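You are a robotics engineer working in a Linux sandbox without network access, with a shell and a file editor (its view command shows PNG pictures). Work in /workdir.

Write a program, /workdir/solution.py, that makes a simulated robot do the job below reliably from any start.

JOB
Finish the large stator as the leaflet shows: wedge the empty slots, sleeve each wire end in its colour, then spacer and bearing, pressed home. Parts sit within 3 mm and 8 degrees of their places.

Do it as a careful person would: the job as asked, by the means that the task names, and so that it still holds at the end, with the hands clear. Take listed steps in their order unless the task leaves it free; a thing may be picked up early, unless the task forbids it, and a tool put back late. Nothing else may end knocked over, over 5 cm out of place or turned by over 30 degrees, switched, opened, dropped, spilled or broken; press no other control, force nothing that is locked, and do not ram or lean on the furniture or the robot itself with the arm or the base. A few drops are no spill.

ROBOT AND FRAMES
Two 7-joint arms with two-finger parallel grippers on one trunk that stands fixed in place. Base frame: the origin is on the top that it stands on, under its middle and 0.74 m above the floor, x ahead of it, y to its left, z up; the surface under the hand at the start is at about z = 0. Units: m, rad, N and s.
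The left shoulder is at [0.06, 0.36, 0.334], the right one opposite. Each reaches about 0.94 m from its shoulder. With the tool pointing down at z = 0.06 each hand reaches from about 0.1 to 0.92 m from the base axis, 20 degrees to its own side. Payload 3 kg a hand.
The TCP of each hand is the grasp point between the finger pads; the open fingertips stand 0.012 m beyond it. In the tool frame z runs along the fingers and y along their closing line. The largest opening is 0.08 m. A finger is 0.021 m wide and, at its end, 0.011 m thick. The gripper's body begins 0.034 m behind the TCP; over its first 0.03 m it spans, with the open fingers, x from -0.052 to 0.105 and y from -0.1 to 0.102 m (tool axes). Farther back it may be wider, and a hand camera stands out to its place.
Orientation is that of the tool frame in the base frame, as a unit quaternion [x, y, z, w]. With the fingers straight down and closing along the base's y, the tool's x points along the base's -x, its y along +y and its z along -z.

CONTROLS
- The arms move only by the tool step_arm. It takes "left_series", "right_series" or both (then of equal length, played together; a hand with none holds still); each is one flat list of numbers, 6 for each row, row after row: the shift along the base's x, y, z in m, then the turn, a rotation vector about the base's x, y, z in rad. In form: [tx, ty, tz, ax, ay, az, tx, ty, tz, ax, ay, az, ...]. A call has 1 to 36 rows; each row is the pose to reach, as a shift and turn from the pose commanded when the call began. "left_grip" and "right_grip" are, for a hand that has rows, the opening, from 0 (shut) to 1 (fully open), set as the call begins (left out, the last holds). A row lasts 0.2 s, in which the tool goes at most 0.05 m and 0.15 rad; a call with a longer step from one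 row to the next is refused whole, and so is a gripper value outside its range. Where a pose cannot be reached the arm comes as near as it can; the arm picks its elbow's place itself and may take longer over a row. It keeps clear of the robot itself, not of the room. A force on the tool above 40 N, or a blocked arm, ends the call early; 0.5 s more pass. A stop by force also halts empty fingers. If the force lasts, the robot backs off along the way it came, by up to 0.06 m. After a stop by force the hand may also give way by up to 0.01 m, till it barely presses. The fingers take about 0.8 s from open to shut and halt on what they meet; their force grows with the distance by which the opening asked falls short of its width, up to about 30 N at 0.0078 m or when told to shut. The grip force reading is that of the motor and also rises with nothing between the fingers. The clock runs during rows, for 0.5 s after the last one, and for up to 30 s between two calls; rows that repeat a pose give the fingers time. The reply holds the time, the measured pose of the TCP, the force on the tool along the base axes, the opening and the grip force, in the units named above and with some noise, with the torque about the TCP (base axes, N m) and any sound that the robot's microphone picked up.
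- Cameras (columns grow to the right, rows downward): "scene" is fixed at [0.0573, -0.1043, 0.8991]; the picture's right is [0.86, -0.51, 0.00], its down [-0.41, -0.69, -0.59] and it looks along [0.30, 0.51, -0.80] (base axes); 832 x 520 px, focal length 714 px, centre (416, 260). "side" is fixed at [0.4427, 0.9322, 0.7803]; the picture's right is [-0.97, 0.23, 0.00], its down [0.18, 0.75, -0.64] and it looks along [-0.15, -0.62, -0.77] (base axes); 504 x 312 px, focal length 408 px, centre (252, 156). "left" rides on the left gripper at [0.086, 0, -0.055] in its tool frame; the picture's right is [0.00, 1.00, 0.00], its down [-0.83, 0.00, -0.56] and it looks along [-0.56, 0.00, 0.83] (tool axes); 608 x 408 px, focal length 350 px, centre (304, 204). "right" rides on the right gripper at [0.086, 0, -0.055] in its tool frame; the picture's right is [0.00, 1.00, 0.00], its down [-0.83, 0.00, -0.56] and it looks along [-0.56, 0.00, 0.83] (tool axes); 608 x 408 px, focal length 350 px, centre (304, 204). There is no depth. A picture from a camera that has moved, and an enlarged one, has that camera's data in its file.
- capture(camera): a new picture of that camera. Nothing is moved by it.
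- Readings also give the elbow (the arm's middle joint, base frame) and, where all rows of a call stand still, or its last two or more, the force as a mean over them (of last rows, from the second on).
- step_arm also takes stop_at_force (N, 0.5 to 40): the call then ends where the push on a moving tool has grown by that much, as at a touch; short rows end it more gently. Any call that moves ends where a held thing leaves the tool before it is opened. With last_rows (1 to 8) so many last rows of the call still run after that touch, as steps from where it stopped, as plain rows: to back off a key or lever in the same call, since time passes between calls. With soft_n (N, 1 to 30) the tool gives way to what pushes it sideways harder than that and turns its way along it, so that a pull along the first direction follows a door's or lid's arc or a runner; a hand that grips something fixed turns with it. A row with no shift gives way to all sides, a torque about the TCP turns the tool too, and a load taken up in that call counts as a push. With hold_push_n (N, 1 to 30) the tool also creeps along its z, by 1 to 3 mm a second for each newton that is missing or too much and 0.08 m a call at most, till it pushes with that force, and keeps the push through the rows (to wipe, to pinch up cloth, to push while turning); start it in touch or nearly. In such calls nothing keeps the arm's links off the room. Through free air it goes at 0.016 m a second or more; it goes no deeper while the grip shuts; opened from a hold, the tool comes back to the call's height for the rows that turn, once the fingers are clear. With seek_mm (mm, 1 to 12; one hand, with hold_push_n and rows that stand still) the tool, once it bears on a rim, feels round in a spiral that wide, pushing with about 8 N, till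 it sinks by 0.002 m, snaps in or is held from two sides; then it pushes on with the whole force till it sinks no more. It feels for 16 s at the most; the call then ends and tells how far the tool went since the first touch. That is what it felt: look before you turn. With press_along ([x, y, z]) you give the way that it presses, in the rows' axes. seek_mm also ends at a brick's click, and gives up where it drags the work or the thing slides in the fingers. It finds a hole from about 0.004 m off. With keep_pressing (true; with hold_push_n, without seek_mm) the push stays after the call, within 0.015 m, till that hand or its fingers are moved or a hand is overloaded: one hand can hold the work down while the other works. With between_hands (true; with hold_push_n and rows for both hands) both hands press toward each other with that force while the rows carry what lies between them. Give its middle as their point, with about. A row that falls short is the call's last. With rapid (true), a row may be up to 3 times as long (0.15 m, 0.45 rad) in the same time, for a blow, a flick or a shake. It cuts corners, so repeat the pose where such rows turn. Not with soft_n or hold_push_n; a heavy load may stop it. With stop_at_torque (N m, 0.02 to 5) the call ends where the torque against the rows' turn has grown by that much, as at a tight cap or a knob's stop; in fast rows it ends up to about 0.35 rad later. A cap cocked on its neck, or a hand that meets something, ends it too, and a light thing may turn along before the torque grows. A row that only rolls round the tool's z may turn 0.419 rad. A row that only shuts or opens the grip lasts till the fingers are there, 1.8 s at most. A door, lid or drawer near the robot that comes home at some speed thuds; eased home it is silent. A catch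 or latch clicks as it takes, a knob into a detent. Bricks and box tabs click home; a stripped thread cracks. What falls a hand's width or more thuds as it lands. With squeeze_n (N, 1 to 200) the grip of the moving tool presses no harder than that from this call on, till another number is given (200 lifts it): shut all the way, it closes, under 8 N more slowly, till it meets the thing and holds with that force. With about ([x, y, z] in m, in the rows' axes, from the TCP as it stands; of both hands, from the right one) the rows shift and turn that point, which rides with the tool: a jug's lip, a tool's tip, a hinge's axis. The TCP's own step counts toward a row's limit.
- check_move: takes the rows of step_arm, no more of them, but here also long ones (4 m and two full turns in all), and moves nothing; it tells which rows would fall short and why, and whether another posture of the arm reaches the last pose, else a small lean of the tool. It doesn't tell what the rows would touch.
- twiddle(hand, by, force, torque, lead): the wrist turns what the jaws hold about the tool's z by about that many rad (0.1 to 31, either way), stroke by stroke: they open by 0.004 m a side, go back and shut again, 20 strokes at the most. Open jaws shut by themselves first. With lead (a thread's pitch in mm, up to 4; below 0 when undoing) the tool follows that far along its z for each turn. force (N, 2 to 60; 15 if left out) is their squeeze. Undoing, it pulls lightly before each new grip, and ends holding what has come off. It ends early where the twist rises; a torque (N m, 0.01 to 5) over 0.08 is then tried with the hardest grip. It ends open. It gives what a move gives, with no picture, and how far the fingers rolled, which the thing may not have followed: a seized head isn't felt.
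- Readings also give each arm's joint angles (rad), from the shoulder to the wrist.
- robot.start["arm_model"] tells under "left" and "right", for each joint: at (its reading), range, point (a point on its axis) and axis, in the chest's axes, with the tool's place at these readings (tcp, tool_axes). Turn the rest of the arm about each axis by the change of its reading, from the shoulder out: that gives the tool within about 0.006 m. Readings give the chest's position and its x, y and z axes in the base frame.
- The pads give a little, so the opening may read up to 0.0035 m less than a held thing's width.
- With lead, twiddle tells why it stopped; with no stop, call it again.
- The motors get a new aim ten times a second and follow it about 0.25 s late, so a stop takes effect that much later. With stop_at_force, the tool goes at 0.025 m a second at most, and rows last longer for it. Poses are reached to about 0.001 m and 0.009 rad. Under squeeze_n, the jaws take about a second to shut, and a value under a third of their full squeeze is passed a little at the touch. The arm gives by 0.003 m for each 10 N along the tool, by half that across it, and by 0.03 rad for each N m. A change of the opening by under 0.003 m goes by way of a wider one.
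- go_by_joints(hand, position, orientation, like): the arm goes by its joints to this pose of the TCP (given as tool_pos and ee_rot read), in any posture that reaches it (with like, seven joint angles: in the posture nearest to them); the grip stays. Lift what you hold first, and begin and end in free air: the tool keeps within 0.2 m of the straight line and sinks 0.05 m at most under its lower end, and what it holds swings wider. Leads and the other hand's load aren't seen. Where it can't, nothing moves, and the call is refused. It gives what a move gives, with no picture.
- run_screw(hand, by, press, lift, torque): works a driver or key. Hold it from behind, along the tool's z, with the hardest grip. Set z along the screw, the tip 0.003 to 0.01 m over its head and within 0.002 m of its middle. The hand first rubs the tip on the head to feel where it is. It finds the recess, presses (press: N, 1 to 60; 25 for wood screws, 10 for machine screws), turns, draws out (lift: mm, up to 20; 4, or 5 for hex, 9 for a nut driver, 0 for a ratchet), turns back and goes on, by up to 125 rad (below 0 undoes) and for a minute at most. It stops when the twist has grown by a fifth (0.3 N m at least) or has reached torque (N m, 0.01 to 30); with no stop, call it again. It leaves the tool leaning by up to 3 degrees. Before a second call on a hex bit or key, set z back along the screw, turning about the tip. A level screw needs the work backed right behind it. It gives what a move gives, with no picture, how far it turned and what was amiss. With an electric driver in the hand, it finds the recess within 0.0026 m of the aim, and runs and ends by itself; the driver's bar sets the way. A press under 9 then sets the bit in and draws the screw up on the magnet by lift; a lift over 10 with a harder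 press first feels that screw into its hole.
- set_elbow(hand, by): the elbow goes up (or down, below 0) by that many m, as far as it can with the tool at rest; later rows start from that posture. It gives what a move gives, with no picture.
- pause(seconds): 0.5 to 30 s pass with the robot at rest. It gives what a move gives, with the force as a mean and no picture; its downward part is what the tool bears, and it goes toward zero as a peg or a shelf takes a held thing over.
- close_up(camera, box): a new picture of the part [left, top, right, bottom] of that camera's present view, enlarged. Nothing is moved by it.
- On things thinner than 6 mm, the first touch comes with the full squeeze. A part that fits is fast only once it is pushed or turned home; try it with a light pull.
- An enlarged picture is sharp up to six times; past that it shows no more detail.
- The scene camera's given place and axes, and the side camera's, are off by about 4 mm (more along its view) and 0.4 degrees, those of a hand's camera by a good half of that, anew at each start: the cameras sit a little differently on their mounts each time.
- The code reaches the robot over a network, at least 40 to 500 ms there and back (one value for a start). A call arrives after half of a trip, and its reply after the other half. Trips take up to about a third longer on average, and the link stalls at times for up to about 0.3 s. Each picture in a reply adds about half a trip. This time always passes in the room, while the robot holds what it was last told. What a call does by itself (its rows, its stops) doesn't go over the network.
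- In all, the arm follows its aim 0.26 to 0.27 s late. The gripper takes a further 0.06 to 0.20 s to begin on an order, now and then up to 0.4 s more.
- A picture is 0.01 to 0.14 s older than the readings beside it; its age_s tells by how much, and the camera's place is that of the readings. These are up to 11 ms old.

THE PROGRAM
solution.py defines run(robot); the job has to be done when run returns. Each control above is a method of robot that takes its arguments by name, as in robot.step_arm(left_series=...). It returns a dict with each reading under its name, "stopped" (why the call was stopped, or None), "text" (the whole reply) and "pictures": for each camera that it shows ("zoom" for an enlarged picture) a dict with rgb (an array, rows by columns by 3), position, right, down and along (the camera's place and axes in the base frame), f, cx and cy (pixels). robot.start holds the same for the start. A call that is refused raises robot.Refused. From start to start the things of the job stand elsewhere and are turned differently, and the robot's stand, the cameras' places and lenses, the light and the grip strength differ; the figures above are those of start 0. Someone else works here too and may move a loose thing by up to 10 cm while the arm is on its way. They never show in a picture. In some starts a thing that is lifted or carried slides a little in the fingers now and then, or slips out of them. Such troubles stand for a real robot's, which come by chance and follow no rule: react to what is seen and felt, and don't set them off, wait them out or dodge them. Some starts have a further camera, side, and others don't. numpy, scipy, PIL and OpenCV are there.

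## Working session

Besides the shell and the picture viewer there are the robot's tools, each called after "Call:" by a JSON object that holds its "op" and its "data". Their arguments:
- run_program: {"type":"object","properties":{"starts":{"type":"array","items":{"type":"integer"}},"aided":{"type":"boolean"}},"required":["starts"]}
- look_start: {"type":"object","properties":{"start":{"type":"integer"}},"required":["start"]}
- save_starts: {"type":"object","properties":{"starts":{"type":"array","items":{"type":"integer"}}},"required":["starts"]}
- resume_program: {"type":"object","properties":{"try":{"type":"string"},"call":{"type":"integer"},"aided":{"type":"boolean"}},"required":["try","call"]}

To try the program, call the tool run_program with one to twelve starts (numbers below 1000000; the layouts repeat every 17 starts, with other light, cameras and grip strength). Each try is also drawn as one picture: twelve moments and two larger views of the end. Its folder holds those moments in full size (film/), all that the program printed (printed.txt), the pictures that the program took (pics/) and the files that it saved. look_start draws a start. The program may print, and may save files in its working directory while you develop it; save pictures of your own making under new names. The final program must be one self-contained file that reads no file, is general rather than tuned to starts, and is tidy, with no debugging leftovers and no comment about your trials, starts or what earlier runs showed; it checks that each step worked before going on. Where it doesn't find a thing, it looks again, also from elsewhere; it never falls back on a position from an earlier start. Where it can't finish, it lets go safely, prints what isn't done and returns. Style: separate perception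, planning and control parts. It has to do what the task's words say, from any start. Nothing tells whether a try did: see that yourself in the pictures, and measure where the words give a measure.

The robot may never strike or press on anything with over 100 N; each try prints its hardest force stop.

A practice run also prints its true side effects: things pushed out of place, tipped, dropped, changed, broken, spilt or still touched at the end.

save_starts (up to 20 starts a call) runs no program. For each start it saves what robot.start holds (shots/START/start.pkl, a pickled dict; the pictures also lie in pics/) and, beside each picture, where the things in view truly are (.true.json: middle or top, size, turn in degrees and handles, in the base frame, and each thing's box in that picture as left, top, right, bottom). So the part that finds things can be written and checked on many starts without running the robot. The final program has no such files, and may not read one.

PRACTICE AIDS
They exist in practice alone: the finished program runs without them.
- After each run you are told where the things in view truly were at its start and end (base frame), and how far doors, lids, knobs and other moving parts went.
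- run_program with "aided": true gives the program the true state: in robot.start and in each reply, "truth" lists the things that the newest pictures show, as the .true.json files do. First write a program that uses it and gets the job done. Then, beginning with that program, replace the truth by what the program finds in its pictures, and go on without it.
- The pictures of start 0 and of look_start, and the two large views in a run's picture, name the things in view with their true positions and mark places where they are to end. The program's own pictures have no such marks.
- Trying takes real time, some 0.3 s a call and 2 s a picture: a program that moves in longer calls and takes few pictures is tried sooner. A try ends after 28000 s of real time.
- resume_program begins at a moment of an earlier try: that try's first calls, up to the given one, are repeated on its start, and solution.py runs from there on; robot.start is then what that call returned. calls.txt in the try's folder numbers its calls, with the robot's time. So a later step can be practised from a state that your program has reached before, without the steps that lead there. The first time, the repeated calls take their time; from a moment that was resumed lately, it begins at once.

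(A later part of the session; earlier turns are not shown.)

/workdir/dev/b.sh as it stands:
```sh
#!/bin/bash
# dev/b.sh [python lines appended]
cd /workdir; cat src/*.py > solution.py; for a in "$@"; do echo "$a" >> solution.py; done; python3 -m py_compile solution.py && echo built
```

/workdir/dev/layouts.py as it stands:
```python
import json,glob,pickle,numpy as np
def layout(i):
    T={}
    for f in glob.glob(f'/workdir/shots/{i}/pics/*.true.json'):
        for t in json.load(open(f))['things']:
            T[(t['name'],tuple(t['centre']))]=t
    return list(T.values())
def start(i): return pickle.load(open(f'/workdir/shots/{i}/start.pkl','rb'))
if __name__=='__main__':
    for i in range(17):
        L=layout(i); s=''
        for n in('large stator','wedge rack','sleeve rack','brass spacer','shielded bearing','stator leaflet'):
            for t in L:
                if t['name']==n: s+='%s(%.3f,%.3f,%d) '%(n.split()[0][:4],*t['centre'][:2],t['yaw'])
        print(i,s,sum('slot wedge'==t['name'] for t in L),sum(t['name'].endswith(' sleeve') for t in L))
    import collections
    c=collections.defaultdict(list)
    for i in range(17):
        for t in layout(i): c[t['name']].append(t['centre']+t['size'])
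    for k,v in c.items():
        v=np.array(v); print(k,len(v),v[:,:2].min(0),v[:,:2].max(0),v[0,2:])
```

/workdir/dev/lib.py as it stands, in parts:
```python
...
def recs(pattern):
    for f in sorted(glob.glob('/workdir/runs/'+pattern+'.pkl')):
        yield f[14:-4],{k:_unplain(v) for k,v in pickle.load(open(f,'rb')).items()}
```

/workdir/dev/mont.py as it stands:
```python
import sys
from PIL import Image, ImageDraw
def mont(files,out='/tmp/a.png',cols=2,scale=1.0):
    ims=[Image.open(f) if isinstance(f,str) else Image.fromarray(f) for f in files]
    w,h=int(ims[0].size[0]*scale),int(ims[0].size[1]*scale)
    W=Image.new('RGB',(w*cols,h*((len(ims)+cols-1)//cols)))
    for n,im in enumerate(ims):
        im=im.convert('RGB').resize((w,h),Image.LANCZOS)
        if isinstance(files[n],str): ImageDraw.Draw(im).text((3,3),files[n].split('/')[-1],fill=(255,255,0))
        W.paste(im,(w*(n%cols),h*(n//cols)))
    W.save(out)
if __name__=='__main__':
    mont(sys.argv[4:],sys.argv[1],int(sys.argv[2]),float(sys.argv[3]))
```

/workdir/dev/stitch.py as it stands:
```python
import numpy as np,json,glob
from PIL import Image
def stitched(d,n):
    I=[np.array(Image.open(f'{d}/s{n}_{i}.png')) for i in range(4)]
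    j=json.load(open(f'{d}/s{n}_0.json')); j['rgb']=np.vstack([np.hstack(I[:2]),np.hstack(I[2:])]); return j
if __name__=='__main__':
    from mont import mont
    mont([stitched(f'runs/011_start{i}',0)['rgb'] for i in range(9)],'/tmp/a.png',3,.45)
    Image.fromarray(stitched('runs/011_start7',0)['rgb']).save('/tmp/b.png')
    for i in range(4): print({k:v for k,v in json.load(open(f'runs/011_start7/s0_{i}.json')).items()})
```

Call:
{"op": "run_program", "data": {"starts": [0,1,2,3,4,6,7,8,10,13,14,16], "aided": true}}

```text
start 0: the program ran to its end; ended at 351 s after 183 calls; force stops 0; side effects: none; picture: runs/040_start0/film.png
truly, at the start (base frame, m): red sleeve middle [0.407, 0.211, 0.03], turned -78.0 degrees; yellow sleeve middle [0.424, 0.133, 0.03], turned -78.0 degrees; blue sleeve middle [0.398, 0.25, 0.03], turned -78.0 degrees; black sleeve middle [0.415, 0.172, 0.03], turned -78.0 degrees; slot wedge middle [0.414, 0.618, 0.02], turned -110.0 degrees; slot wedge middle [0.4, 0.581, 0.02], turned -110.0 degrees; slot wedge middle [0.386, 0.543, 0.02], turned -110.0 degrees; slot wedge middle [0.373, 0.506, 0.02], turned -110.0 degrees; brass spacer middle [0.215, 0.593, 0.006], turned 100.0 degrees; shielded bearing middle [0.463, 0.315, 0.005], turned -26.0 degrees; large stator middle [0.36, 0.37, 0.061], turned -90.0 degrees; wedge rack middle [0.393, 0.562, 0.008], turned -110.0 degrees; upper motor cover middle [0.415, -0.055, 0.021], turned -70.0 degrees; cover screw middle [0.505, -0.235, 0.041], turned -90.0 degrees; stator leaflet middle [0.641, 0.367, 0.133], turned -89.0 degrees; ceiling fan motor leaflet middle [0.637, -0.28, 0.133], turned -90.0 degrees
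truly, at the end (base frame, m): red sleeve middle [0.405, 0.211, 0.03], turned -78.0 degrees; yellow sleeve middle [0.328, 0.309, 0.009], turned 145.0 degrees; blue sleeve middle [0.391, 0.282, 0.003], turned 120.0 degrees; black sleeve middle [0.54, 0.366, 0.003], turned 8.0 degrees; slot wedge middle [0.49, 0.643, 0.002], turned 131.0 degrees; slot wedge middle [0.407, 0.549, 0.022], turned 121.0 degrees; slot wedge middle [0.539, 0.409, 0.014], turned -94.0 degrees; slot wedge middle [0.349, 0.451, 0.006], turned -90.0 degrees; brass spacer middle [0.315, 0.521, 0.006], turned 50.0 degrees; shielded bearing middle [0.356, 0.247, 0.005], turned -33.0 degrees; large stator middle [0.36, 0.37, 0.061], turned -90.0 degrees; sleeve rack middle [0.41, 0.192, 0.014], turned -77.0 degrees; wedge rack middle [0.393, 0.562, 0.008], turned -110.0 degrees; stator leaflet middle [0.641, 0.367, 0.133], turned -89.0 degrees; yellow screwdriver middle [0.505, -0.332, 0.083], turned -90.0 degrees; cover screw middle [0.505, -0.295, 0.041], turned -90.0 degrees

start 1: the program ran to its end; ended at 375 s after 187 calls; force stops 0; side effects: none; picture: runs/040_start1/film.png
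truly, at the start (base frame, m): red sleeve middle [0.43, 0.293, 0.03], turned -106.0 degrees; yellow sleeve middle [0.408, 0.216, 0.03], turned -106.0 degrees; blue sleeve middle [0.442, 0.331, 0.03], turned -106.0 degrees; black sleeve middle [0.419, 0.254, 0.03], turned -106.0 degrees; slot wedge middle [0.154, 0.647, 0.02], turned -56.0 degrees; slot wedge middle [0.176, 0.613, 0.02], turned -56.0 degrees; slot wedge middle [0.198, 0.58, 0.02], turned -56.0 degrees; slot wedge middle [0.22, 0.547, 0.02], turned -56.0 degrees; brass spacer middle [0.419, 0.579, 0.006], turned -38.0 degrees; shielded bearing middle [0.267, 0.333, 0.005], turned 28.0 degrees; ceiling fan motor leaflet middle [0.637, -0.18, 0.133], turned -90.0 degrees; cover screw middle [0.505, -0.135, 0.041], turned -90.0 degrees; upper motor cover middle [0.415, 0.045, 0.021], turned -70.0 degrees; yellow screwdriver middle [0.505, -0.232, 0.083], turned -90.0 degrees; cover screw middle [0.505, -0.165, 0.041], turned -90.0 degrees; cover screw middle [0.505, -0.195, 0.041], turned -90.0 degrees
truly, at the end (base frame, m): red sleeve middle [0.442, 0.394, 0.003], turned 88.0 degrees; yellow sleeve middle [0.345, 0.433, 0.09], turned -64.0 degrees; blue sleeve middle [0.386, 0.444, 0.094], turned 123.0 degrees; black sleeve middle [0.42, 0.353, 0.003], turned 163.0 degrees; slot wedge middle [0.304, 0.47, 0.059], turned 180.0 degrees; slot wedge middle [0.363, 0.749, 0.002], turned 93.0 degrees; slot wedge middle [0.267, 0.648, 0.002], turned 35.0 degrees; slot wedge middle [0.346, 0.455, 0.073], turned -127.0 degrees; brass spacer middle [0.33, 0.817, 0.011], turned 124.0 degrees; shielded bearing middle [0.376, 0.277, 0.005], turned -54.0 degrees; large stator middle [0.36, 0.47, 0.061],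 turned -90.0 degrees; stator leaflet middle [0.598, 0.408, 0.133], turned -88.0 degrees; sleeve rack middle [0.426, 0.272, 0.014], turned -107.0 degrees; wedge rack middle [0.187, 0.597, 0.008], turned -57.0 degrees; yellow screwdriver middle [0.505, -0.232, 0.083], turned -90.0 degrees; large red bearing middle [0.265, 0.06, 0.006], turned -90.0 degrees

start 2: the program ran to its end; ended at 348 s after 177 calls; force stops 0; side effects: none; picture: runs/040_start2/film.png
truly, at the start (base frame, m): red sleeve middle [0.386, 0.192, 0.03], turned -102.0 degrees; yellow sleeve middle [0.37, 0.113, 0.03], turned -102.0 degrees; blue sleeve middle [0.394, 0.231, 0.03], turned -102.0 degrees; black sleeve middle [0.378, 0.152, 0.03], turned -102.0 degrees; slot wedge middle [0.286, 0.617, 0.02], turned -80.0 degrees; slot wedge middle [0.293, 0.577, 0.02], turned -80.0 degrees; slot wedge middle [0.3, 0.538, 0.02], turned -80.0 degrees; slot wedge middle [0.307, 0.499, 0.02], turned -80.0 degrees; brass spacer middle [0.449, 0.543, 0.006], turned -64.0 degrees; shielded bearing middle [0.297, 0.165, 0.005], turned -20.0 degrees; large stator middle [0.36, 0.37, 0.061], turned -90.0 degrees; upper motor cover middle [0.415, -0.055, 0.021], turned -70.0 degrees; sleeve rack middle [0.382, 0.172, 0.014], turned -102.0 degrees; stator leaflet middle [0.611, 0.42, 0.133], turned -86.0 degrees; wedge rack middle [0.297, 0.558, 0.008], turned -80.0 degrees; ceiling fan motor leaflet middle [0.637, -0.28, 0.133], turned -90.0 degrees
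truly, at the end (base frame, m): red sleeve middle [0.334, 0.396, 0.094], turned -145.0 degrees; yellow sleeve middle [0.375, 0.227, 0.03], turned -85.0 degrees; blue sleeve middle [0.445, 0.233, 0.003], turned 20.0 degrees; black sleeve middle [0.41, 0.263, 0.003], turned 121.0 degrees; slot wedge middle [0.243, 0.583, 0.006], turned -150.0 degrees; slot wedge middle [0.344, 0.536, 0.002], turned -61.0 degrees; slot wedge middle [0.36, 0.39, 0.079], turned -87.0 degrees; slot wedge middle [0.346, 0.442, 0.008], turned -64.0 degrees; brass spacer middle [0.433, 0.615, 0.006], turned -67.0 degrees; shielded bearing middle [0.36, 0.34, 0.079], turned 14.0 degrees; large stator middle [0.36, 0.37, 0.061], turned -90.0 degrees; stator leaflet middle [0.611, 0.42, 0.133], turned -86.0 degrees; wedge rack middle [0.296, 0.558, 0.008], turned -80.0 degrees; sleeve rack middle [0.382, 0.173, 0.014], turned -101.0 degrees; yellow screwdriver middle [0.505, -0.332, 0.083], turned -90.0 degrees; cover screw middle [0.505, -0.295, 0.041], turned -90.0 degrees

start 3: the program ran to its end; ended at 487 s after 205 calls; force stops 0; side effects: none; picture: runs/040_start3/film.png
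truly, at the start (base frame, m): red sleeve middle [0.155, 0.009, 0.03], turned -55.0 degrees; yellow sleeve middle [0.2, -0.056, 0.03], turned -55.0 degrees; blue sleeve middle [0.132, 0.042, 0.03], turned -55.0 degrees; black sleeve middle [0.178, -0.024, 0.03], turned -55.0 degrees; slot wedge middle [0.187, 0.283, 0.02], turned -86.0 degrees; slot wedge middle [0.19, 0.243, 0.02], turned -86.0 degrees; slot wedge middle [0.193, 0.203, 0.02], turned -86.0 degrees; slot wedge middle [0.196, 0.163, 0.02], turned -86.0 degrees; brass spacer middle [0.396, 0.227, 0.006], turned -20.0 degrees; shielded bearing middle [0.344, -0.072, 0.005], turned -5.0 degrees; stator leaflet middle [0.579, 0.084, 0.133], turned -88.0 degrees; large stator middle [0.31, 0.12, 0.061], turned -90.0 degrees; folded blue shorts middle [0.28, 0.633, 0.024], turned -89.0 degrees; folded grey shorts middle [0.274, 0.624, 0.008], turned -91.0 degrees
truly, at the end (base frame, m): red sleeve middle [0.322, 0.1, 0.077], turned -134.0 degrees; yellow sleeve middle [0.239, 0.021, 0.016], turned -101.0 degrees; blue sleeve middle [0.295, 0.111, 0.078], turned 78.0 degrees; black sleeve middle [0.305, 0.104, 0.073], turned 102.0 degrees; slot wedge middle [0.426, 0.112, 0.006], turned -86.0 degrees; slot wedge middle [0.224, 0.258, 0.002], turned 29.0 degrees; slot wedge middle [0.227, 0.193, 0.002], turned 70.0 degrees; slot wedge middle [0.255, 0.12, 0.059], turned 0.0 degrees; brass spacer middle [0.427, 0.283, 0.006], turned -49.0 degrees; shielded bearing middle [0.339, 0.017, 0.005], turned 5.0 degrees; large stator middle [0.31, 0.12, 0.061], turned -90.0 degrees; sleeve rack middle [0.166, -0.006, 0.014], turned -55.0 degrees; wedge rack middle [0.191, 0.225, 0.008], turned -86.0 degrees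; stator leaflet middle [0.579, 0.084, 0.133], turned -88.0 degrees; large red bearing middle [0.215, -0.29, 0.006], turned -90.0 degrees; upper motor cover middle [0.365, -0.305, 0.021], turned -70.0 degrees

start 4: the program ran to its end; ended at 476 s after 201 calls; force stops 1, the hardest at 40 N; side effects: none; picture: runs/040_start4/film.png
truly, at the start (base frame, m): red sleeve middle [0.232, 0.312, 0.03], turned -100.0 degrees; yellow sleeve middle [0.218, 0.233, 0.03], turned -100.0 degrees; blue sleeve middle [0.239, 0.351, 0.03], turned -100.0 degrees; black sleeve middle [0.225, 0.273, 0.03], turned -100.0 degrees; slot wedge middle [0.208, 0.633, 0.02], turned -60.0 degrees; slot wedge middle [0.228, 0.599, 0.02], turned -60.0 degrees; slot wedge middle [0.248, 0.564, 0.02], turned -60.0 degrees; slot wedge middle [0.268, 0.529, 0.02], turned -60.0 degrees; brass spacer middle [0.459, 0.452, 0.006], turned -109.0 degrees; shielded bearing middle [0.446, 0.261, 0.005], turned 62.0 degrees; large stator middle [0.36, 0.37, 0.061], turned -90.0 degrees; sleeve rack middle [0.228, 0.292, 0.014], turned -100.0 degrees; wedge rack middle [0.238, 0.581, 0.008], turned -60.0 degrees; stator leaflet middle [0.634, 0.37, 0.133], turned -90.0 degrees; upper motor cover middle [0.415, -0.055, 0.021], turned -70.0 degrees
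truly, at the end (base frame, m): red sleeve middle [0.338, 0.38, 0.079], turned -117.0 degrees; yellow sleeve middle [0.319, 0.258, 0.003], turned 145.0 degrees; blue sleeve middle [0.448, 0.209, 0.003], turned -154.0 degrees; black sleeve middle [0.377, 0.378, 0.081], turned -62.0 degrees; slot wedge middle [0.223, 0.619, 0.018], turned -69.0 degrees; slot wedge middle [0.347, 0.551, 0.002], turned -115.0 degrees; slot wedge middle [0.357, 0.384, 0.071], turned -48.0 degrees; slot wedge middle [0.334, 0.462, 0.002], turned -125.0 degrees; brass spacer middle [0.451, 0.438, 0.006], turned 121.0 degrees; shielded bearing middle [0.365, 0.357, 0.082], turned 66.0 degrees; large stator middle [0.36, 0.37, 0.061], turned -90.0 degrees; sleeve rack middle [0.23, 0.292, 0.014], turned -99.0 degrees; stator leaflet middle [0.634, 0.37, 0.133], turned -90.0 degrees; wedge rack middle [0.238, 0.581, 0.008], turned -60.0 degrees; yellow screwdriver middle [0.505, -0.332, 0.083], turned -90.0 degrees; cover screw middle [0.505, -0.295, 0.041], turned -90.0 degrees

start 6: the program ran to its end; ended at 435 s after 203 calls; force stops 0; side effects: none; picture: runs/040_start6/film.png
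truly, at the start (base frame, m): red sleeve middle [0.277, -0.061, 0.03], turned -100.0 degrees; yellow sleeve middle [0.263, -0.139, 0.03], turned -100.0 degrees; blue sleeve middle [0.284, -0.021, 0.03], turned -100.0 degrees; black sleeve middle [0.27, -0.1, 0.03], turned -100.0 degrees; slot wedge middle [0.346, 0.384, 0.02], turned -110.0 degrees; slot wedge middle [0.332, 0.346, 0.02], turned -110.0 degrees; slot wedge middle [0.318, 0.308, 0.02], turned -110.0 degrees; slot wedge middle [0.304, 0.271, 0.02], turned -110.0 degrees; brass spacer middle [0.415, 0.2, 0.006], turned -56.0 degrees; shielded bearing middle [0.396, -0.054, 0.005], turned -134.0 degrees; stator leaflet middle [0.564, 0.139, 0.133], turned -88.0 degrees; large stator middle [0.31, 0.12, 0.061], turned -90.0 degrees; wedge rack middle [0.325, 0.327, 0.008], turned -110.0 degrees; folded blue shorts middle [0.28, 0.633, 0.024], turned -89.0 degrees; sleeve rack middle [0.274, -0.08, 0.014], turned -100.0 degrees; folded grey shorts middle [0.274, 0.624, 0.008], turned -91.0 degrees
truly, at the end (base frame, m): red sleeve middle [0.321, 0.079, 0.077], turned -122.0 degrees; yellow sleeve middle [0.208, -0.107, 0.003], turned 169.0 degrees; blue sleeve middle [0.302, 0.016, 0.016], turned -108.0 degrees; black sleeve middle [0.324, -0.208, 0.003], turned 5.0 degrees; slot wedge middle [0.363, 0.322, 0.002], turned 170.0 degrees; slot wedge middle [0.217, 0.429, 0.006], turned -167.0 degrees; slot wedge middle [0.308, 0.218, 0.002], turned -35.0 degrees; slot wedge middle [0.322, 0.233, 0.006], turned -150.0 degrees; brass spacer middle [0.406, 0.2, 0.006], turned -50.0 degrees; shielded bearing middle [0.466, -0.09, 0.005], turned -127.0 degrees; large stator middle [0.31, 0.12, 0.061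], turned -90.0 degrees; sleeve rack middle [0.274, -0.08, 0.014], turned -101.0 degrees; stator leaflet middle [0.564, 0.139, 0.133], turned -88.0 degrees; wedge rack middle [0.326, 0.327, 0.008], turned -110.0 degrees; yellow screwdriver middle [0.455, -0.582, 0.083], turned -90.0 degrees; large red bearing middle [0.215, -0.29, 0.006], turned -90.0 degrees

start 7: the program ran to its end; ended at 428 s after 195 calls; force stops 0; side effects: fs wedge on the floor; picture: runs/040_start7/film.png
truly, at the start (base frame, m): red sleeve middle [0.141, 0.064, 0.03], turned -55.0 degrees; yellow sleeve middle [0.187, -0.001, 0.03], turned -55.0 degrees; blue sleeve middle [0.118, 0.097, 0.03], turned -55.0 degrees; black sleeve middle [0.164, 0.031, 0.03], turned -55.0 degrees; slot wedge middle [0.272, 0.431, 0.02], turned -82.0 degrees; slot wedge middle [0.277, 0.392, 0.02], turned -82.0 degrees; slot wedge middle [0.283, 0.352, 0.02], turned -82.0 degrees; slot wedge middle [0.288, 0.312, 0.02], turned -82.0 degrees; brass spacer middle [0.126, 0.256, 0.006], turned -32.0 degrees; shielded bearing middle [0.347, 0.344, 0.005], turned 73.0 degrees; stator leaflet middle [0.524, 0.142, 0.133], turned -88.0 degrees; wedge rack middle [0.28, 0.372, 0.008], turned -82.0 degrees; folded blue shorts middle [0.28, 0.683, 0.024], turned -89.0 degrees; large stator middle [0.31, 0.17, 0.061], turned -90.0 degrees; folded grey shorts middle [0.274, 0.674, 0.008], turned -91.0 degrees
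truly, at the end (base frame, m): red sleeve middle [0.264, 0.3, 0.003], turned 6.0 degrees; yellow sleeve middle [0.24, 0.146, 0.003], turned 1.0 degrees; blue sleeve middle [0.336, 0.144, 0.094], turned -41.0 degrees; black sleeve middle [0.307, 0.084, 0.003], turned -58.0 degrees; slot wedge middle [0.394, 0.123, 0.002], turned -94.0 degrees; slot wedge middle [0.41, 0.254, 0.002], turned -98.0 degrees; slot wedge middle [0.364, 0.26, 0.002], turned -165.0 degrees; brass spacer middle [0.126, 0.256, 0.006], turned -32.0 degrees; shielded bearing middle [0.345, 0.303, 0.005], turned 70.0 degrees; large stator middle [0.31, 0.17, 0.061], turned -90.0 degrees; stator leaflet middle [0.524, 0.142, 0.133], turned -88.0 degrees; sleeve rack middle [0.152, 0.046, 0.014], turned -54.0 degrees; wedge rack middle [0.28, 0.372, 0.008], turned -82.0 degrees; cover screw middle [0.455, -0.435, 0.041], turned -90.0 degrees; ceiling fan motor leaflet middle [0.587, -0.48, 0.133], turned -90.0 degrees

start 8: the program ran to its end; ended at 353 s after 176 calls; force stops 0; side effects: none; picture: runs/040_start8/film.png
truly, at the start (base frame, m): red sleeve middle [0.286, -0.002, 0.03], turned -84.0 degrees; yellow sleeve middle [0.294, -0.081, 0.03], turned -84.0 degrees; blue sleeve middle [0.282, 0.038, 0.03], turned -84.0 degrees; black sleeve middle [0.29, -0.041, 0.03], turned -84.0 degrees; slot wedge middle [0.304, 0.46, 0.02], turned -94.0 degrees; slot wedge middle [0.301, 0.42, 0.02], turned -94.0 degrees; slot wedge middle [0.299, 0.38, 0.02], turned -94.0 degrees; slot wedge middle [0.296, 0.34, 0.02], turned -94.0 degrees; brass spacer middle [0.353, 0.012, 0.006], turned 69.0 degrees; shielded bearing middle [0.469, 0.077, 0.005], turned -8.0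 degrees; stator leaflet middle [0.636, 0.133, 0.133], turned -90.0 degrees; folded blue shorts middle [0.33, 0.683, 0.024], turned -89.0 degrees; folded grey shorts middle [0.324, 0.674, 0.008], turned -91.0 degrees; wedge rack middle [0.3, 0.4, 0.008], turned -94.0 degrees; large stator middle [0.36, 0.17, 0.061], turned -90.0 degrees; sleeve rack middle [0.288, -0.021, 0.014], turned -84.0 degrees
truly, at the end (base frame, m): red sleeve middle [0.323, 0.086, 0.016], turned -72.0 degrees; yellow sleeve middle [0.307, -0.051, 0.03], turned -81.0 degrees; blue sleeve middle [0.339, 0.04, 0.003], turned -4.0 degrees; black sleeve middle [0.464, 0.015, 0.003], turned 155.0 degrees; slot wedge middle [0.401, 0.356, 0.002], turned 44.0 degrees; slot wedge middle [0.333, 0.229, 0.008], turned -154.0 degrees; slot wedge middle [0.363, 0.252, 0.002], turned 3.0 degrees; slot wedge middle [0.342, 0.268, 0.002], turned 89.0 degrees; brass spacer middle [0.364, 0.131, 0.08], turned 99.0 degrees; shielded bearing middle [0.468, 0.077, 0.005], turned -9.0 degrees; large stator middle [0.36, 0.17, 0.061], turned -90.0 degrees; sleeve rack middle [0.288, -0.021, 0.014], turned -84.0 degrees; stator leaflet middle [0.636, 0.133, 0.133], turned -90.0 degrees; wedge rack middle [0.3, 0.4, 0.008], turned -94.0 degrees; yellow screwdriver middle [0.505, -0.532, 0.083], turned -90.0 degrees; large red bearing middle [0.265, -0.24, 0.006], turned -90.0 degrees

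start 10: the program ran to its end; ended at 377 s after 196 calls; force stops 0; side effects: none; picture: runs/040_start10/film.png
truly, at the start (base frame, m): red sleeve middle [0.308, 0.016, 0.03], turned -85.0 degrees; yellow sleeve middle [0.314, -0.063, 0.03], turned -85.0 degrees; blue sleeve middle [0.304, 0.056, 0.03], turned -85.0 degrees; black sleeve middle [0.311, -0.023, 0.03], turned -85.0 degrees; slot wedge middle [0.392, 0.429, 0.02], turned -114.0 degrees; slot wedge middle [0.376, 0.393, 0.02], turned -114.0 degrees; slot wedge middle [0.359, 0.356, 0.02], turned -114.0 degrees; slot wedge middle [0.343, 0.32, 0.02], turned -114.0 degrees; brass spacer middle [0.19, 0.264, 0.006], turned -52.0 degrees; shielded bearing middle [0.172, 0.185, 0.005], turned -36.0 degrees; stator leaflet middle [0.632, 0.167, 0.133], turned -86.0 degrees; wedge rack middle [0.368, 0.375, 0.008], turned -114.0 degrees; folded blue shorts middle [0.33, 0.683, 0.024], turned -89.0 degrees; folded grey shorts middle [0.324, 0.674, 0.008], turned -91.0 degrees; large stator middle [0.36, 0.17, 0.061], turned -90.0 degrees; sleeve rack middle [0.309, -0.004, 0.014], turned -85.0 degrees
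truly, at the end (base frame, m): red sleeve middle [0.322, 0.051, 0.03], turned -95.0 degrees; yellow sleeve middle [0.341, 0.001, 0.011], turned -94.0 degrees; blue sleeve middle [0.305, 0.057, 0.03], turned -85.0 degrees; black sleeve middle [0.375, 0.111, 0.081], turned -49.0 degrees; slot wedge middle [0.457, 0.3, 0.006], turned 88.0 degrees; slot wedge middle [0.509, 0.207, 0.002], turned -41.0 degrees; slot wedge middle [0.365, 0.262, 0.014], turned -96.0 degrees; slot wedge middle [0.354, 0.204, 0.076], turned -111.0 degrees; brass spacer middle [0.221, 0.268, 0.006], turned -56.0 degrees; shielded bearing middle [0.358, 0.171, 0.113], turned -73.0 degrees; large stator middle [0.36, 0.17, 0.061], turned -90.0 degrees; sleeve rack middle [0.31, -0.003, 0.014], turned -85.0 degrees; wedge rack middle [0.367, 0.374, 0.008], turned -114.0 degrees; stator leaflet middle [0.632, 0.167, 0.133], turned -86.0 degrees; yellow screwdriver middle [0.505, -0.532, 0.083], turned -90.0 degrees; large red bearing middle [0.265, -0.24, 0.006], turned -90.0 degrees

start 13: the program ran to its end; ended at 448 s after 201 calls; force stops 0; side effects: none; picture: runs/040_start13/film.png
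truly, at the start (base frame, m): red sleeve middle [0.326, -0.039, 0.03], turned -123.0 degrees; yellow sleeve middle [0.283, -0.106, 0.03], turned -123.0 degrees; blue sleeve middle [0.348, -0.005, 0.03], turned -123.0 degrees; black sleeve middle [0.305, -0.072, 0.03], turned -123.0 degrees; slot wedge middle [0.346, 0.387, 0.02], turned -117.0 degrees; slot wedge middle [0.328, 0.352, 0.02], turned -117.0 degrees; slot wedge middle [0.31, 0.316, 0.02], turned -117.0 degrees; slot wedge middle [0.292, 0.28, 0.02], turned -117.0 degrees; brass spacer middle [0.407, 0.345, 0.006], turned -153.0 degrees; shielded bearing middle [0.475, -0.103, 0.005], turned 177.0 degrees; stator leaflet middle [0.556, 0.184, 0.133], turned -94.0 degrees; folded blue shorts middle [0.28, 0.633, 0.024], turned -89.0 degrees; folded grey shorts middle [0.274, 0.624, 0.008], turned -91.0 degrees; large stator middle [0.31, 0.12, 0.061], turned -90.0 degrees; wedge rack middle [0.319, 0.334, 0.008], turned -117.0 degrees; sleeve rack middle [0.315, -0.055, 0.014], turned -123.0 degrees
truly, at the end (base frame, m): red sleeve middle [0.327, -0.039, 0.03], turned -123.0 degrees; yellow sleeve middle [0.323, 0.012, 0.003], turned 134.0 degrees; blue sleeve middle [0.342, 0.058, 0.009], turned -1.0 degrees; black sleeve middle [0.316, -0.031, 0.03], turned -121.0 degrees; slot wedge middle [0.384, 0.239, 0.002], turned 168.0 degrees; slot wedge middle [0.254, 0.12, 0.059], turned 180.0 degrees; slot wedge middle [0.325, 0.245, 0.002], turned 69.0 degrees; slot wedge middle [0.285, 0.221, 0.006], turned 170.0 degrees; brass spacer middle [0.302, 0.135, 0.081], turned 72.0 degrees; shielded bearing middle [0.34, 0.113, 0.081], turned -175.0 degrees; large stator middle [0.31, 0.12, 0.061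], turned -90.0 degrees; sleeve rack middle [0.316, -0.056, 0.014], turned -123.0 degrees; stator leaflet middle [0.556, 0.184, 0.133], turned -94.0 degrees; wedge rack middle [0.319, 0.333, 0.008], turned -117.0 degrees; large red bearing middle [0.215, -0.29, 0.006], turned -90.0 degrees; upper motor cover middle [0.365, -0.305, 0.021], turned -70.0 degrees

start 14: the program ran to its end; ended at 349 s after 180 calls; force stops 0; side effects: none; picture: runs/040_start14/film.png
truly, at the start (base frame, m): red sleeve middle [0.313, 0.205, 0.03], turned -72.0 degrees; yellow sleeve middle [0.338, 0.129, 0.03], turned -72.0 degrees; blue sleeve middle [0.301, 0.243, 0.03], turned -72.0 degrees; black sleeve middle [0.326, 0.167, 0.03], turned -72.0 degrees; slot wedge middle [0.373, 0.613, 0.02], turned -94.0 degrees; slot wedge middle [0.371, 0.573, 0.02], turned -94.0 degrees; slot wedge middle [0.368, 0.533, 0.02], turned -94.0 degrees; slot wedge middle [0.365, 0.493, 0.02], turned -94.0 degrees; brass spacer middle [0.216, 0.558, 0.006], turned 85.0 degrees; shielded bearing middle [0.199, 0.058, 0.005], turned 64.0 degrees; stator leaflet middle [0.553, 0.339, 0.133], turned -85.0 degrees; large stator middle [0.36, 0.37, 0.061], turned -90.0 degrees; upper motor cover middle [0.415, -0.055, 0.021], turned -70.0 degrees; wedge rack middle [0.369, 0.553, 0.008], turned -94.0 degrees; sleeve rack middle [0.319, 0.186, 0.014], turned -72.0 degrees
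truly, at the end (base frame, m): red sleeve middle [0.334, 0.265, 0.016], turned -65.0 degrees; yellow sleeve middle [0.344, 0.319, 0.081], turned -40.0 degrees; blue sleeve middle [0.301, 0.243, 0.03], turned -72.0 degrees; black sleeve middle [0.407, 0.27, 0.003], turned -118.0 degrees; slot wedge middle [0.345, 0.426, 0.079], turned -153.0 degrees; slot wedge middle [0.288, 0.355, 0.002], turned 17.0 degrees; slot wedge middle [0.369, 0.476, 0.03], turned -92.0 degrees; slot wedge middle [0.391, 0.461, 0.002], turned -58.0 degrees; brass spacer middle [0.231, 0.549, 0.006], turned 80.0 degrees; shielded bearing middle [0.371, 0.277, 0.005], turned 104.0 degrees; large stator middle [0.36, 0.37, 0.061], turned -90.0 degrees; stator leaflet middle [0.553, 0.339, 0.133], turned -85.0 degrees; wedge rack middle [0.369, 0.553, 0.008], turned -94.0 degrees; sleeve rack middle [0.319, 0.186, 0.014], turned -72.0 degrees; yellow screwdriver middle [0.505, -0.332, 0.083], turned -90.0 degrees; cover screw middle [0.505, -0.295, 0.041], turned -90.0 degrees

start 16: the program ran to its end; ended at 474 s after 204 calls; force stops 0; side effects: none; picture: runs/040_start16/film.png
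truly, at the start (base frame, m): red sleeve middle [0.259, -0.067, 0.03], turned -56.0 degrees; yellow sleeve middle [0.304, -0.134, 0.03], turned -56.0 degrees; blue sleeve middle [0.237, -0.034, 0.03], turned -56.0 degrees; black sleeve middle [0.281, -0.101, 0.03], turned -56.0 degrees; slot wedge middle [0.204, 0.275, 0.02], turned -98.0 degrees; slot wedge middle [0.199, 0.235, 0.02], turned -98.0 degrees; slot wedge middle [0.194, 0.196, 0.02], turned -98.0 degrees; slot wedge middle [0.188, 0.156, 0.02], turned -98.0 degrees; brass spacer middle [0.326, 0.283, 0.006], turned -143.0 degrees; shielded bearing middle [0.206, 0.077, 0.005], turned -38.0 degrees; stator leaflet middle [0.497, 0.101, 0.133], turned -90.0 degrees; large stator middle [0.31, 0.12, 0.061], turned -90.0 degrees; wedge rack middle [0.196, 0.216, 0.008], turned -98.0 degrees; folded blue shorts middle [0.28, 0.633, 0.024], turned -89.0 degrees
truly, at the end (base frame, m): yellow sleeve middle [0.31, -0.004, 0.016], turned -43.0 degrees; blue sleeve middle [0.193, 0.054, 0.003], turned -77.0 degrees; black sleeve middle [0.373, 0.07, 0.003], turned -174.0 degrees; slot wedge middle [0.26, 0.238, 0.002], turned -169.0 degrees; slot wedge middle [0.231, 0.227, 0.002], turned 38.0 degrees; slot wedge middle [0.202, 0.184, 0.018], turned 122.0 degrees; slot wedge middle [0.231, 0.132, 0.002], turned 157.0 degrees; brass spacer middle [0.325, 0.256, 0.006], turned -136.0 degrees; shielded bearing middle [0.221, 0.1, 0.005], turned -119.0 degrees; large stator middle [0.31, 0.12, 0.061], turned -90.0 degrees; stator leaflet middle [0.497, 0.101, 0.133], turned -90.0 degrees; wedge rack middle [0.196, 0.216, 0.008], turned -98.0 degrees; sleeve rack middle [0.27, -0.084, 0.014], turned -56.0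 degrees; large red bearing middle [0.215, -0.29, 0.006], turned -90.0 degrees; upper motor cover middle [0.365, -0.305, 0.021], turned -70.0 degrees; cover screw middle [0.455, -0.485, 0.041], turned -90.0 degrees
```

```bash
cd /workdir; dev/b.sh; python3 - <<'E'
exec(open('dev/lib.py').read())
ims=[]
for n,r in recs('040*/r*_onstator'):
    p=r['pictures'][0]; ims.append(np.clip(p.rgb,0,255).astype(np.uint8)); print(n)
mont(ims,'/tmp/a.png',4,0.75)
E
```

```text
built
040_start0/r030_onstator
040_start1/r030_onstator
040_start10/r033_onstator
040_start13/r033_onstator
040_start14/r029_onstator
040_start16/r034_onstator
040_start2/r029_onstator
040_start3/r034_onstator
040_start4/r034_onstator
040_start6/r034_onstator
040_start7/r032_onstator
040_start8/r029_onstator
```

View /tmp/a.png

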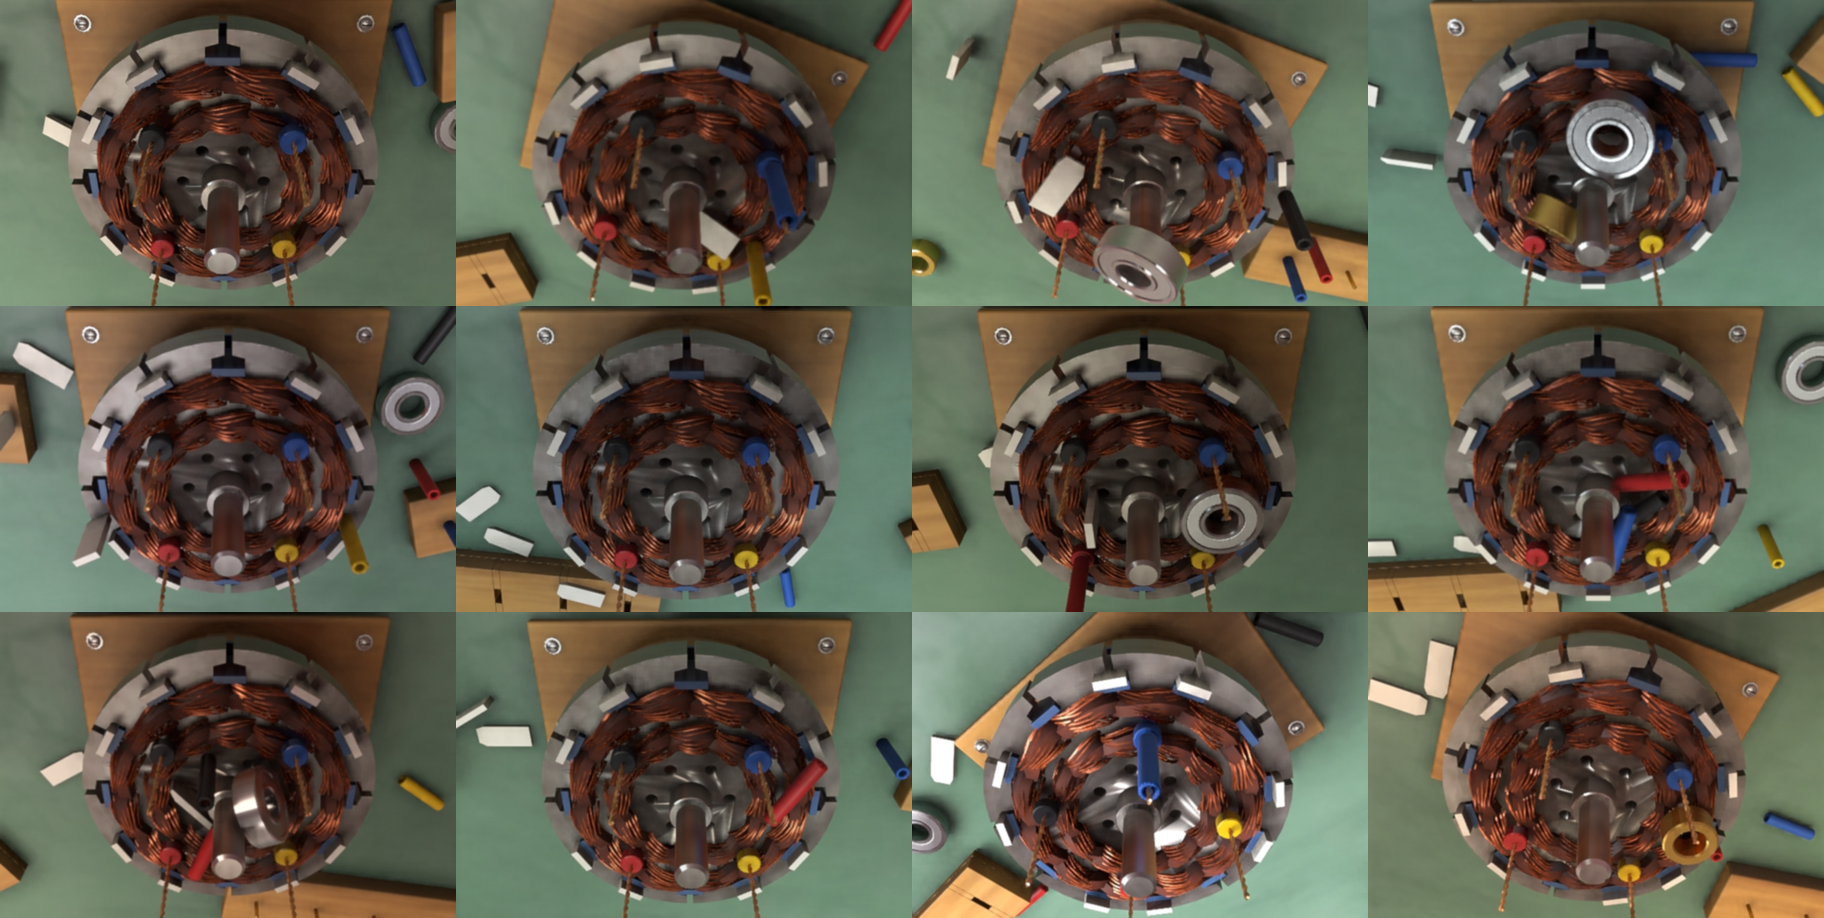

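```bash
cd /workdir; python3 - <<'E'
exec(open('dev/lib.py').read())
seen={}
for n,r in list(recs('040*/r*_fallen'))+list(recs('040*/r*_onstator')):
    s=n.split('/')[0]
    for t in r['truth']:
        if any(k in t['name'] for k in('slot wedge',' sleeve','brass spacer','shielded')):
            seen.setdefault(s,{})[(t['name'],tuple(np.round(t['centre'],2)))]=(t,r['scene'].stator)
k=0
for s,d in seen.items():
    print(s,len(d))
    for (name,_),(t,st) in d.items():
        c=np.array(t['centre']); rel=(c-st[:3,3])*1e3
        if c[2]>.05: print('   ',name,rel.round(0),'r',round(np.hypot(*rel[:2])),'yaw',t['yaw'],'tilt',t['tilt'],t['size'],t['foot_top_z'],[k for k in t if k not in('name','centre','size','yaw','tilt','foot_top_z','box')])
E
grep -h "DROP\|SETBACK\|STOP" runs/040_start7/log.txt runs/040_start16/log.txt runs/040_start4/log.txt | cut -c1-150; cat dev/t_rough.py
```

```text
040_start0 10
040_start1 10
    yellow sleeve [-15. -37.  90.] r 40 yaw -64.0 tilt 0 [0.007, 0.007, 0.032] [0.074, 0.106] []
    blue sleeve [ 26. -26.  94.] r 37 yaw 123.0 tilt 0 [0.007, 0.007, 0.032] [0.078, 0.11] []
    slot wedge [-56.  -0.  59.] r 56 yaw 180.0 tilt 0 [0.003, 0.011, 0.028] [0.045, 0.073] []
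    slot wedge [-14. -15.  73.] r 21 yaw -127.0 tilt 62 [0.003, 0.011, 0.028] [0.064, 0.082] []
040_start10 10
    black sleeve [ 15. -59.  81.] r 61 yaw -49.0 tilt 0 [0.007, 0.007, 0.032] [0.065, 0.097] []
    slot wedge [-6. 34. 76.] r 35 yaw -111.0 tilt 90 [0.003, 0.011, 0.028] [0.074, 0.077] []
    shielded bearing [ -2.   1. 113.] r 2 yaw -73.0 tilt 30 [0.032, 0.032, 0.01] [0.098, 0.129] []
040_start13 10
    slot wedge [-56.   0.  59.] r 56 yaw 180.0 tilt 0 [0.003, 0.011, 0.028] [0.045, 0.073] []
    brass spacer [-8. 15. 81.] r 17 yaw 72.0 tilt 131 [0.022, 0.022, 0.012] [0.066, 0.096] []
    shielded bearing [30. -7. 81.] r 31 yaw -175.0 tilt 172 [0.032, 0.032, 0.01] [0.073, 0.089] []
040_start14 10
    yellow sleeve [-16. -51.  81.] r 53 yaw -40.0 tilt 0 [0.007, 0.007, 0.032] [0.065, 0.097] []
    slot wedge [-15.  56.  79.] r 58 yaw -153.0 tilt 0 [0.003, 0.011, 0.028] [0.065, 0.093] []
040_start16 10
040_start2 10
    red sleeve [-26.  26.  94.] r 37 yaw -145.0 tilt 0 [0.007, 0.007, 0.032] [0.078, 0.11] []
    slot wedge [ 0. 20. 79.] r 20 yaw -87.0 tilt 0 [0.003, 0.011, 0.028] [0.065, 0.093] []
    shielded bearing [  0. -30.  79.] r 30 yaw 14.0 tilt 0 [0.032, 0.032, 0.01] [0.074, 0.084] []
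040_start3 10
    red sleeve [ 12. -20.  77.] r 23 yaw -134.0 tilt 125 [0.007, 0.007, 0.032] [0.064, 0.09] []
    blue sleeve [-15.  -9.  78.] r 17 yaw 78.0 tilt 89 [0.007, 0.007, 0.032] [0.074, 0.082] []
    black sleeve [ -5. -16.  73.] r 17 yaw 102.0 tilt 71 [0.007, 0.007, 0.032] [0.064, 0.082] []
    slot wedge [-55.   0.  59.] r 55 yaw 0.0 tilt 3 [0.003, 0.011, 0.028] [0.045, 0.073] []
040_start4 10
    red sleeve [-22.  10.  79.] r 24 yaw -117.0 tilt 84 [0.007, 0.007, 0.032] [0.072, 0.085] []
    black sleeve [17.  8. 81.] r 19 yaw -62.0 tilt 0 [0.007, 0.007, 0.032] [0.065, 0.097] []
    slot wedge [-3. 14. 71.] r 14 yaw -48.0 tilt 90 [0.003, 0.011, 0.028] [0.065, 0.076] []
    shielded bearing [  5. -13.  82.] r 14 yaw 66.0 tilt 79 [0.032, 0.032, 0.01] [0.061, 0.102] []
040_start6 10
    red sleeve [ 11. -41.  77.] r 42 yaw -122.0 tilt 90 [0.007, 0.007, 0.032] [0.073, 0.082] []
040_start7 10
    blue sleeve [ 26. -26.  94.] r 36 yaw -41.0 tilt 0 [0.007, 0.007, 0.032] [0.078, 0.11] []
040_start8 10
    brass spacer [  4. -39.  80.] r 39 yaw 99.0 tilt 0 [0.022, 0.022, 0.012] [0.074, 0.086] []
DROP white 0.57 [0.312 0.255 0.147]
DROP white 0.7 [0.366 0.24  0.195]
DROP white 0.51 [0.362 0.239 0.196]
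DROP white 0.93 [0.316 0.141 0.189]
DROP black 0.35 [0.342 0.151 0.326]
DROP red 0.46 [0.208 0.17  0.176]
DROP yellow 0.91 [0.275 0.133 0.182]
DROP blue 1.0 [0.335 0.144 0.18 ]
DROP steel 0.36 [0.342 0.296 0.185]
DROP white 0.06 [0.205 0.202 0.149]
DROP white 0.76 [0.239 0.129 0.179]
DROP white 0.13 [0.215 0.229 0.18 ]
DROP white 0.5 [0.238 0.21  0.2  ]
DROP black 0.89 [0.334 0.12  0.185]
DROP red 0.77 [0.286 0.098 0.188]
DROP yellow 0.57 [ 0.31  -0.005  0.188]
DROP blue 0.62 [0.297 0.049 0.187]
DROP brass 0.19 [0.327 0.255 0.183]
DROP steel 0.34 [0.24  0.094 0.181]
DROP white 0.06 [0.224 0.619 0.179]
DROP white 0.45 [0.335 0.521 0.182]
DROP white 0.78 [0.357 0.378 0.18 ]
DROP white 0.89 [0.352 0.439 0.18 ]
DROP black 0.92 [0.376 0.379 0.182]
  STOP stopped in row 1 (right hand): the force on the tool passed its limit at 40 N (the readings are from after the stop); the commanded pose is now
DROP red 0.85 [0.32  0.385 0.179]
DROP yellow 0.69 [0.325 0.269 0.137]
DROP blue 0.49 [0.397 0.313 0.211]
DROP brass 0.54 [0.408 0.401 0.183]
DROP steel 0.97 [0.363 0.367 0.18 ]
exec(open('/workdir/dev/t_plan.py').read().split("if __name__")[0])
for i,dx in eval(sys.argv[1]):
    sc=scene_of(i); pl=Planner(start(i),sc)
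    sc.parts=[p for p in sc.parts if p.shape in RINGS]; part=[p for p in sc.parts if p.shape is SPACER][0]; part.pose=shift(*np.array(dx)*MM)@part.pose
    for s in sc.seats[:8]: s.state='home'
    for hand in HANDS:
        t=time.time(); P=plan_rough_picks(pl,hand,part)
        print(i,dx,hand,len(P),*[(round(g.cost,1),round(s.cost,1),desc(s),(g.held[:3,3]*1e3).round(1),round(s.low[2,3]*1e3),s.posture.round(1)) for g,s in P[:1]],'%.0fs'%(time.time()-t),flush=True)
```

```bash
cd /workdir; grep -B6 -A6 "STOP" runs/040_start4/log.txt | cut -c1-260; ls runs/040_start4/film | head -20; sed -n 95,135p runs/040_start4/calls.txt | tr '\n' ';'
```

```text
  seat blue sleeve 0.0 on
  seat brass spacer 0.0 on
  seat steel bearing 0.05 on
  part red 0.76 1.0 [ 1.15  0.31 -0.  ] [ 0.56  1.78 -0.  ]
  pick err [ 0.52  0.47 -0.82] False [-1.  -0.1  0.6]
  part red 0.71 1.0 [-0.35  0.14 -0.35] [-0.04 -0.05  0.  ]
  STOP stopped in row 1 (right hand): the force on the tool passed its limit at 40 N (the readings are from after the stop); the commanded pose is now the measured one [0.234 0.312 0.046] [0.233 0.312 0.046]
  width 0.0065 [-0.1 -0.7  0.4]
  held0 [-0.9  -0.    1.14] [-0.  -1.9 -0. ]
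DROP red 0.85 [0.32  0.385 0.179]
  part yellow 0.55 1.0 [ 2.22 -0.47 -0.  ] [0.27 0.28 0.  ]
  pick err [-0.32  0.08  0.9 ] False [0.3 0.3 0.5]
  part yellow 0.58 1.0 [-0.05  0.06 -0.12] [ 0.11 -0.01 -0.  ]
00_0s.png
01_30s.png
02_50s.png
03_106s.png
04_130s.png
05_154s.png
06_187s.png
07_221s.png
08_278s.png
09_347s.png
10_414s.png
11_476s.png
95 253.6 s close_up;96 256.2 s go_by_joints;97 261.8 s go_by_joints;98 263.2 s step_arm;99 263.6 s close_up;100 266.3 s go_by_joints;101 267.7 s step_arm;102 268.2 s close_up;103 277.8 s step_arm;104 280.3 s go_by_joints;105 280.8 s check_move;106 285.7 s step_arm;107 286.2 s close_up;108 289.1 s step_arm;109 292.2 s step_arm;110 292.6 s close_up;111 294.4 s step_arm;112 296.6 s step_arm;113 298.7 s step_arm;114 301.5 s go_by_joints;115 303.3 s step_arm;116 305.6 s step_arm;117 308.8 s go_by_joints;118 310.5 s go_by_joints;119 311.0 s check_move;120 316.7 s step_arm;121 317.2 s close_up;122 320.2 s step_arm;123 323.1 s step_arm;124 323.6 s close_up;125 325.6 s step_arm;126 327.6 s step_arm;127 329.8 s step_arm;128 332.2 s go_by_joints;129 334.0 s step_arm;130 336.8 s step_arm;131 338.8 s go_by_joints;132 341.6 s go_by_joints;133 342.1 s check_move;134 346.9 s step_arm;135 347.4 s close_up;
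```

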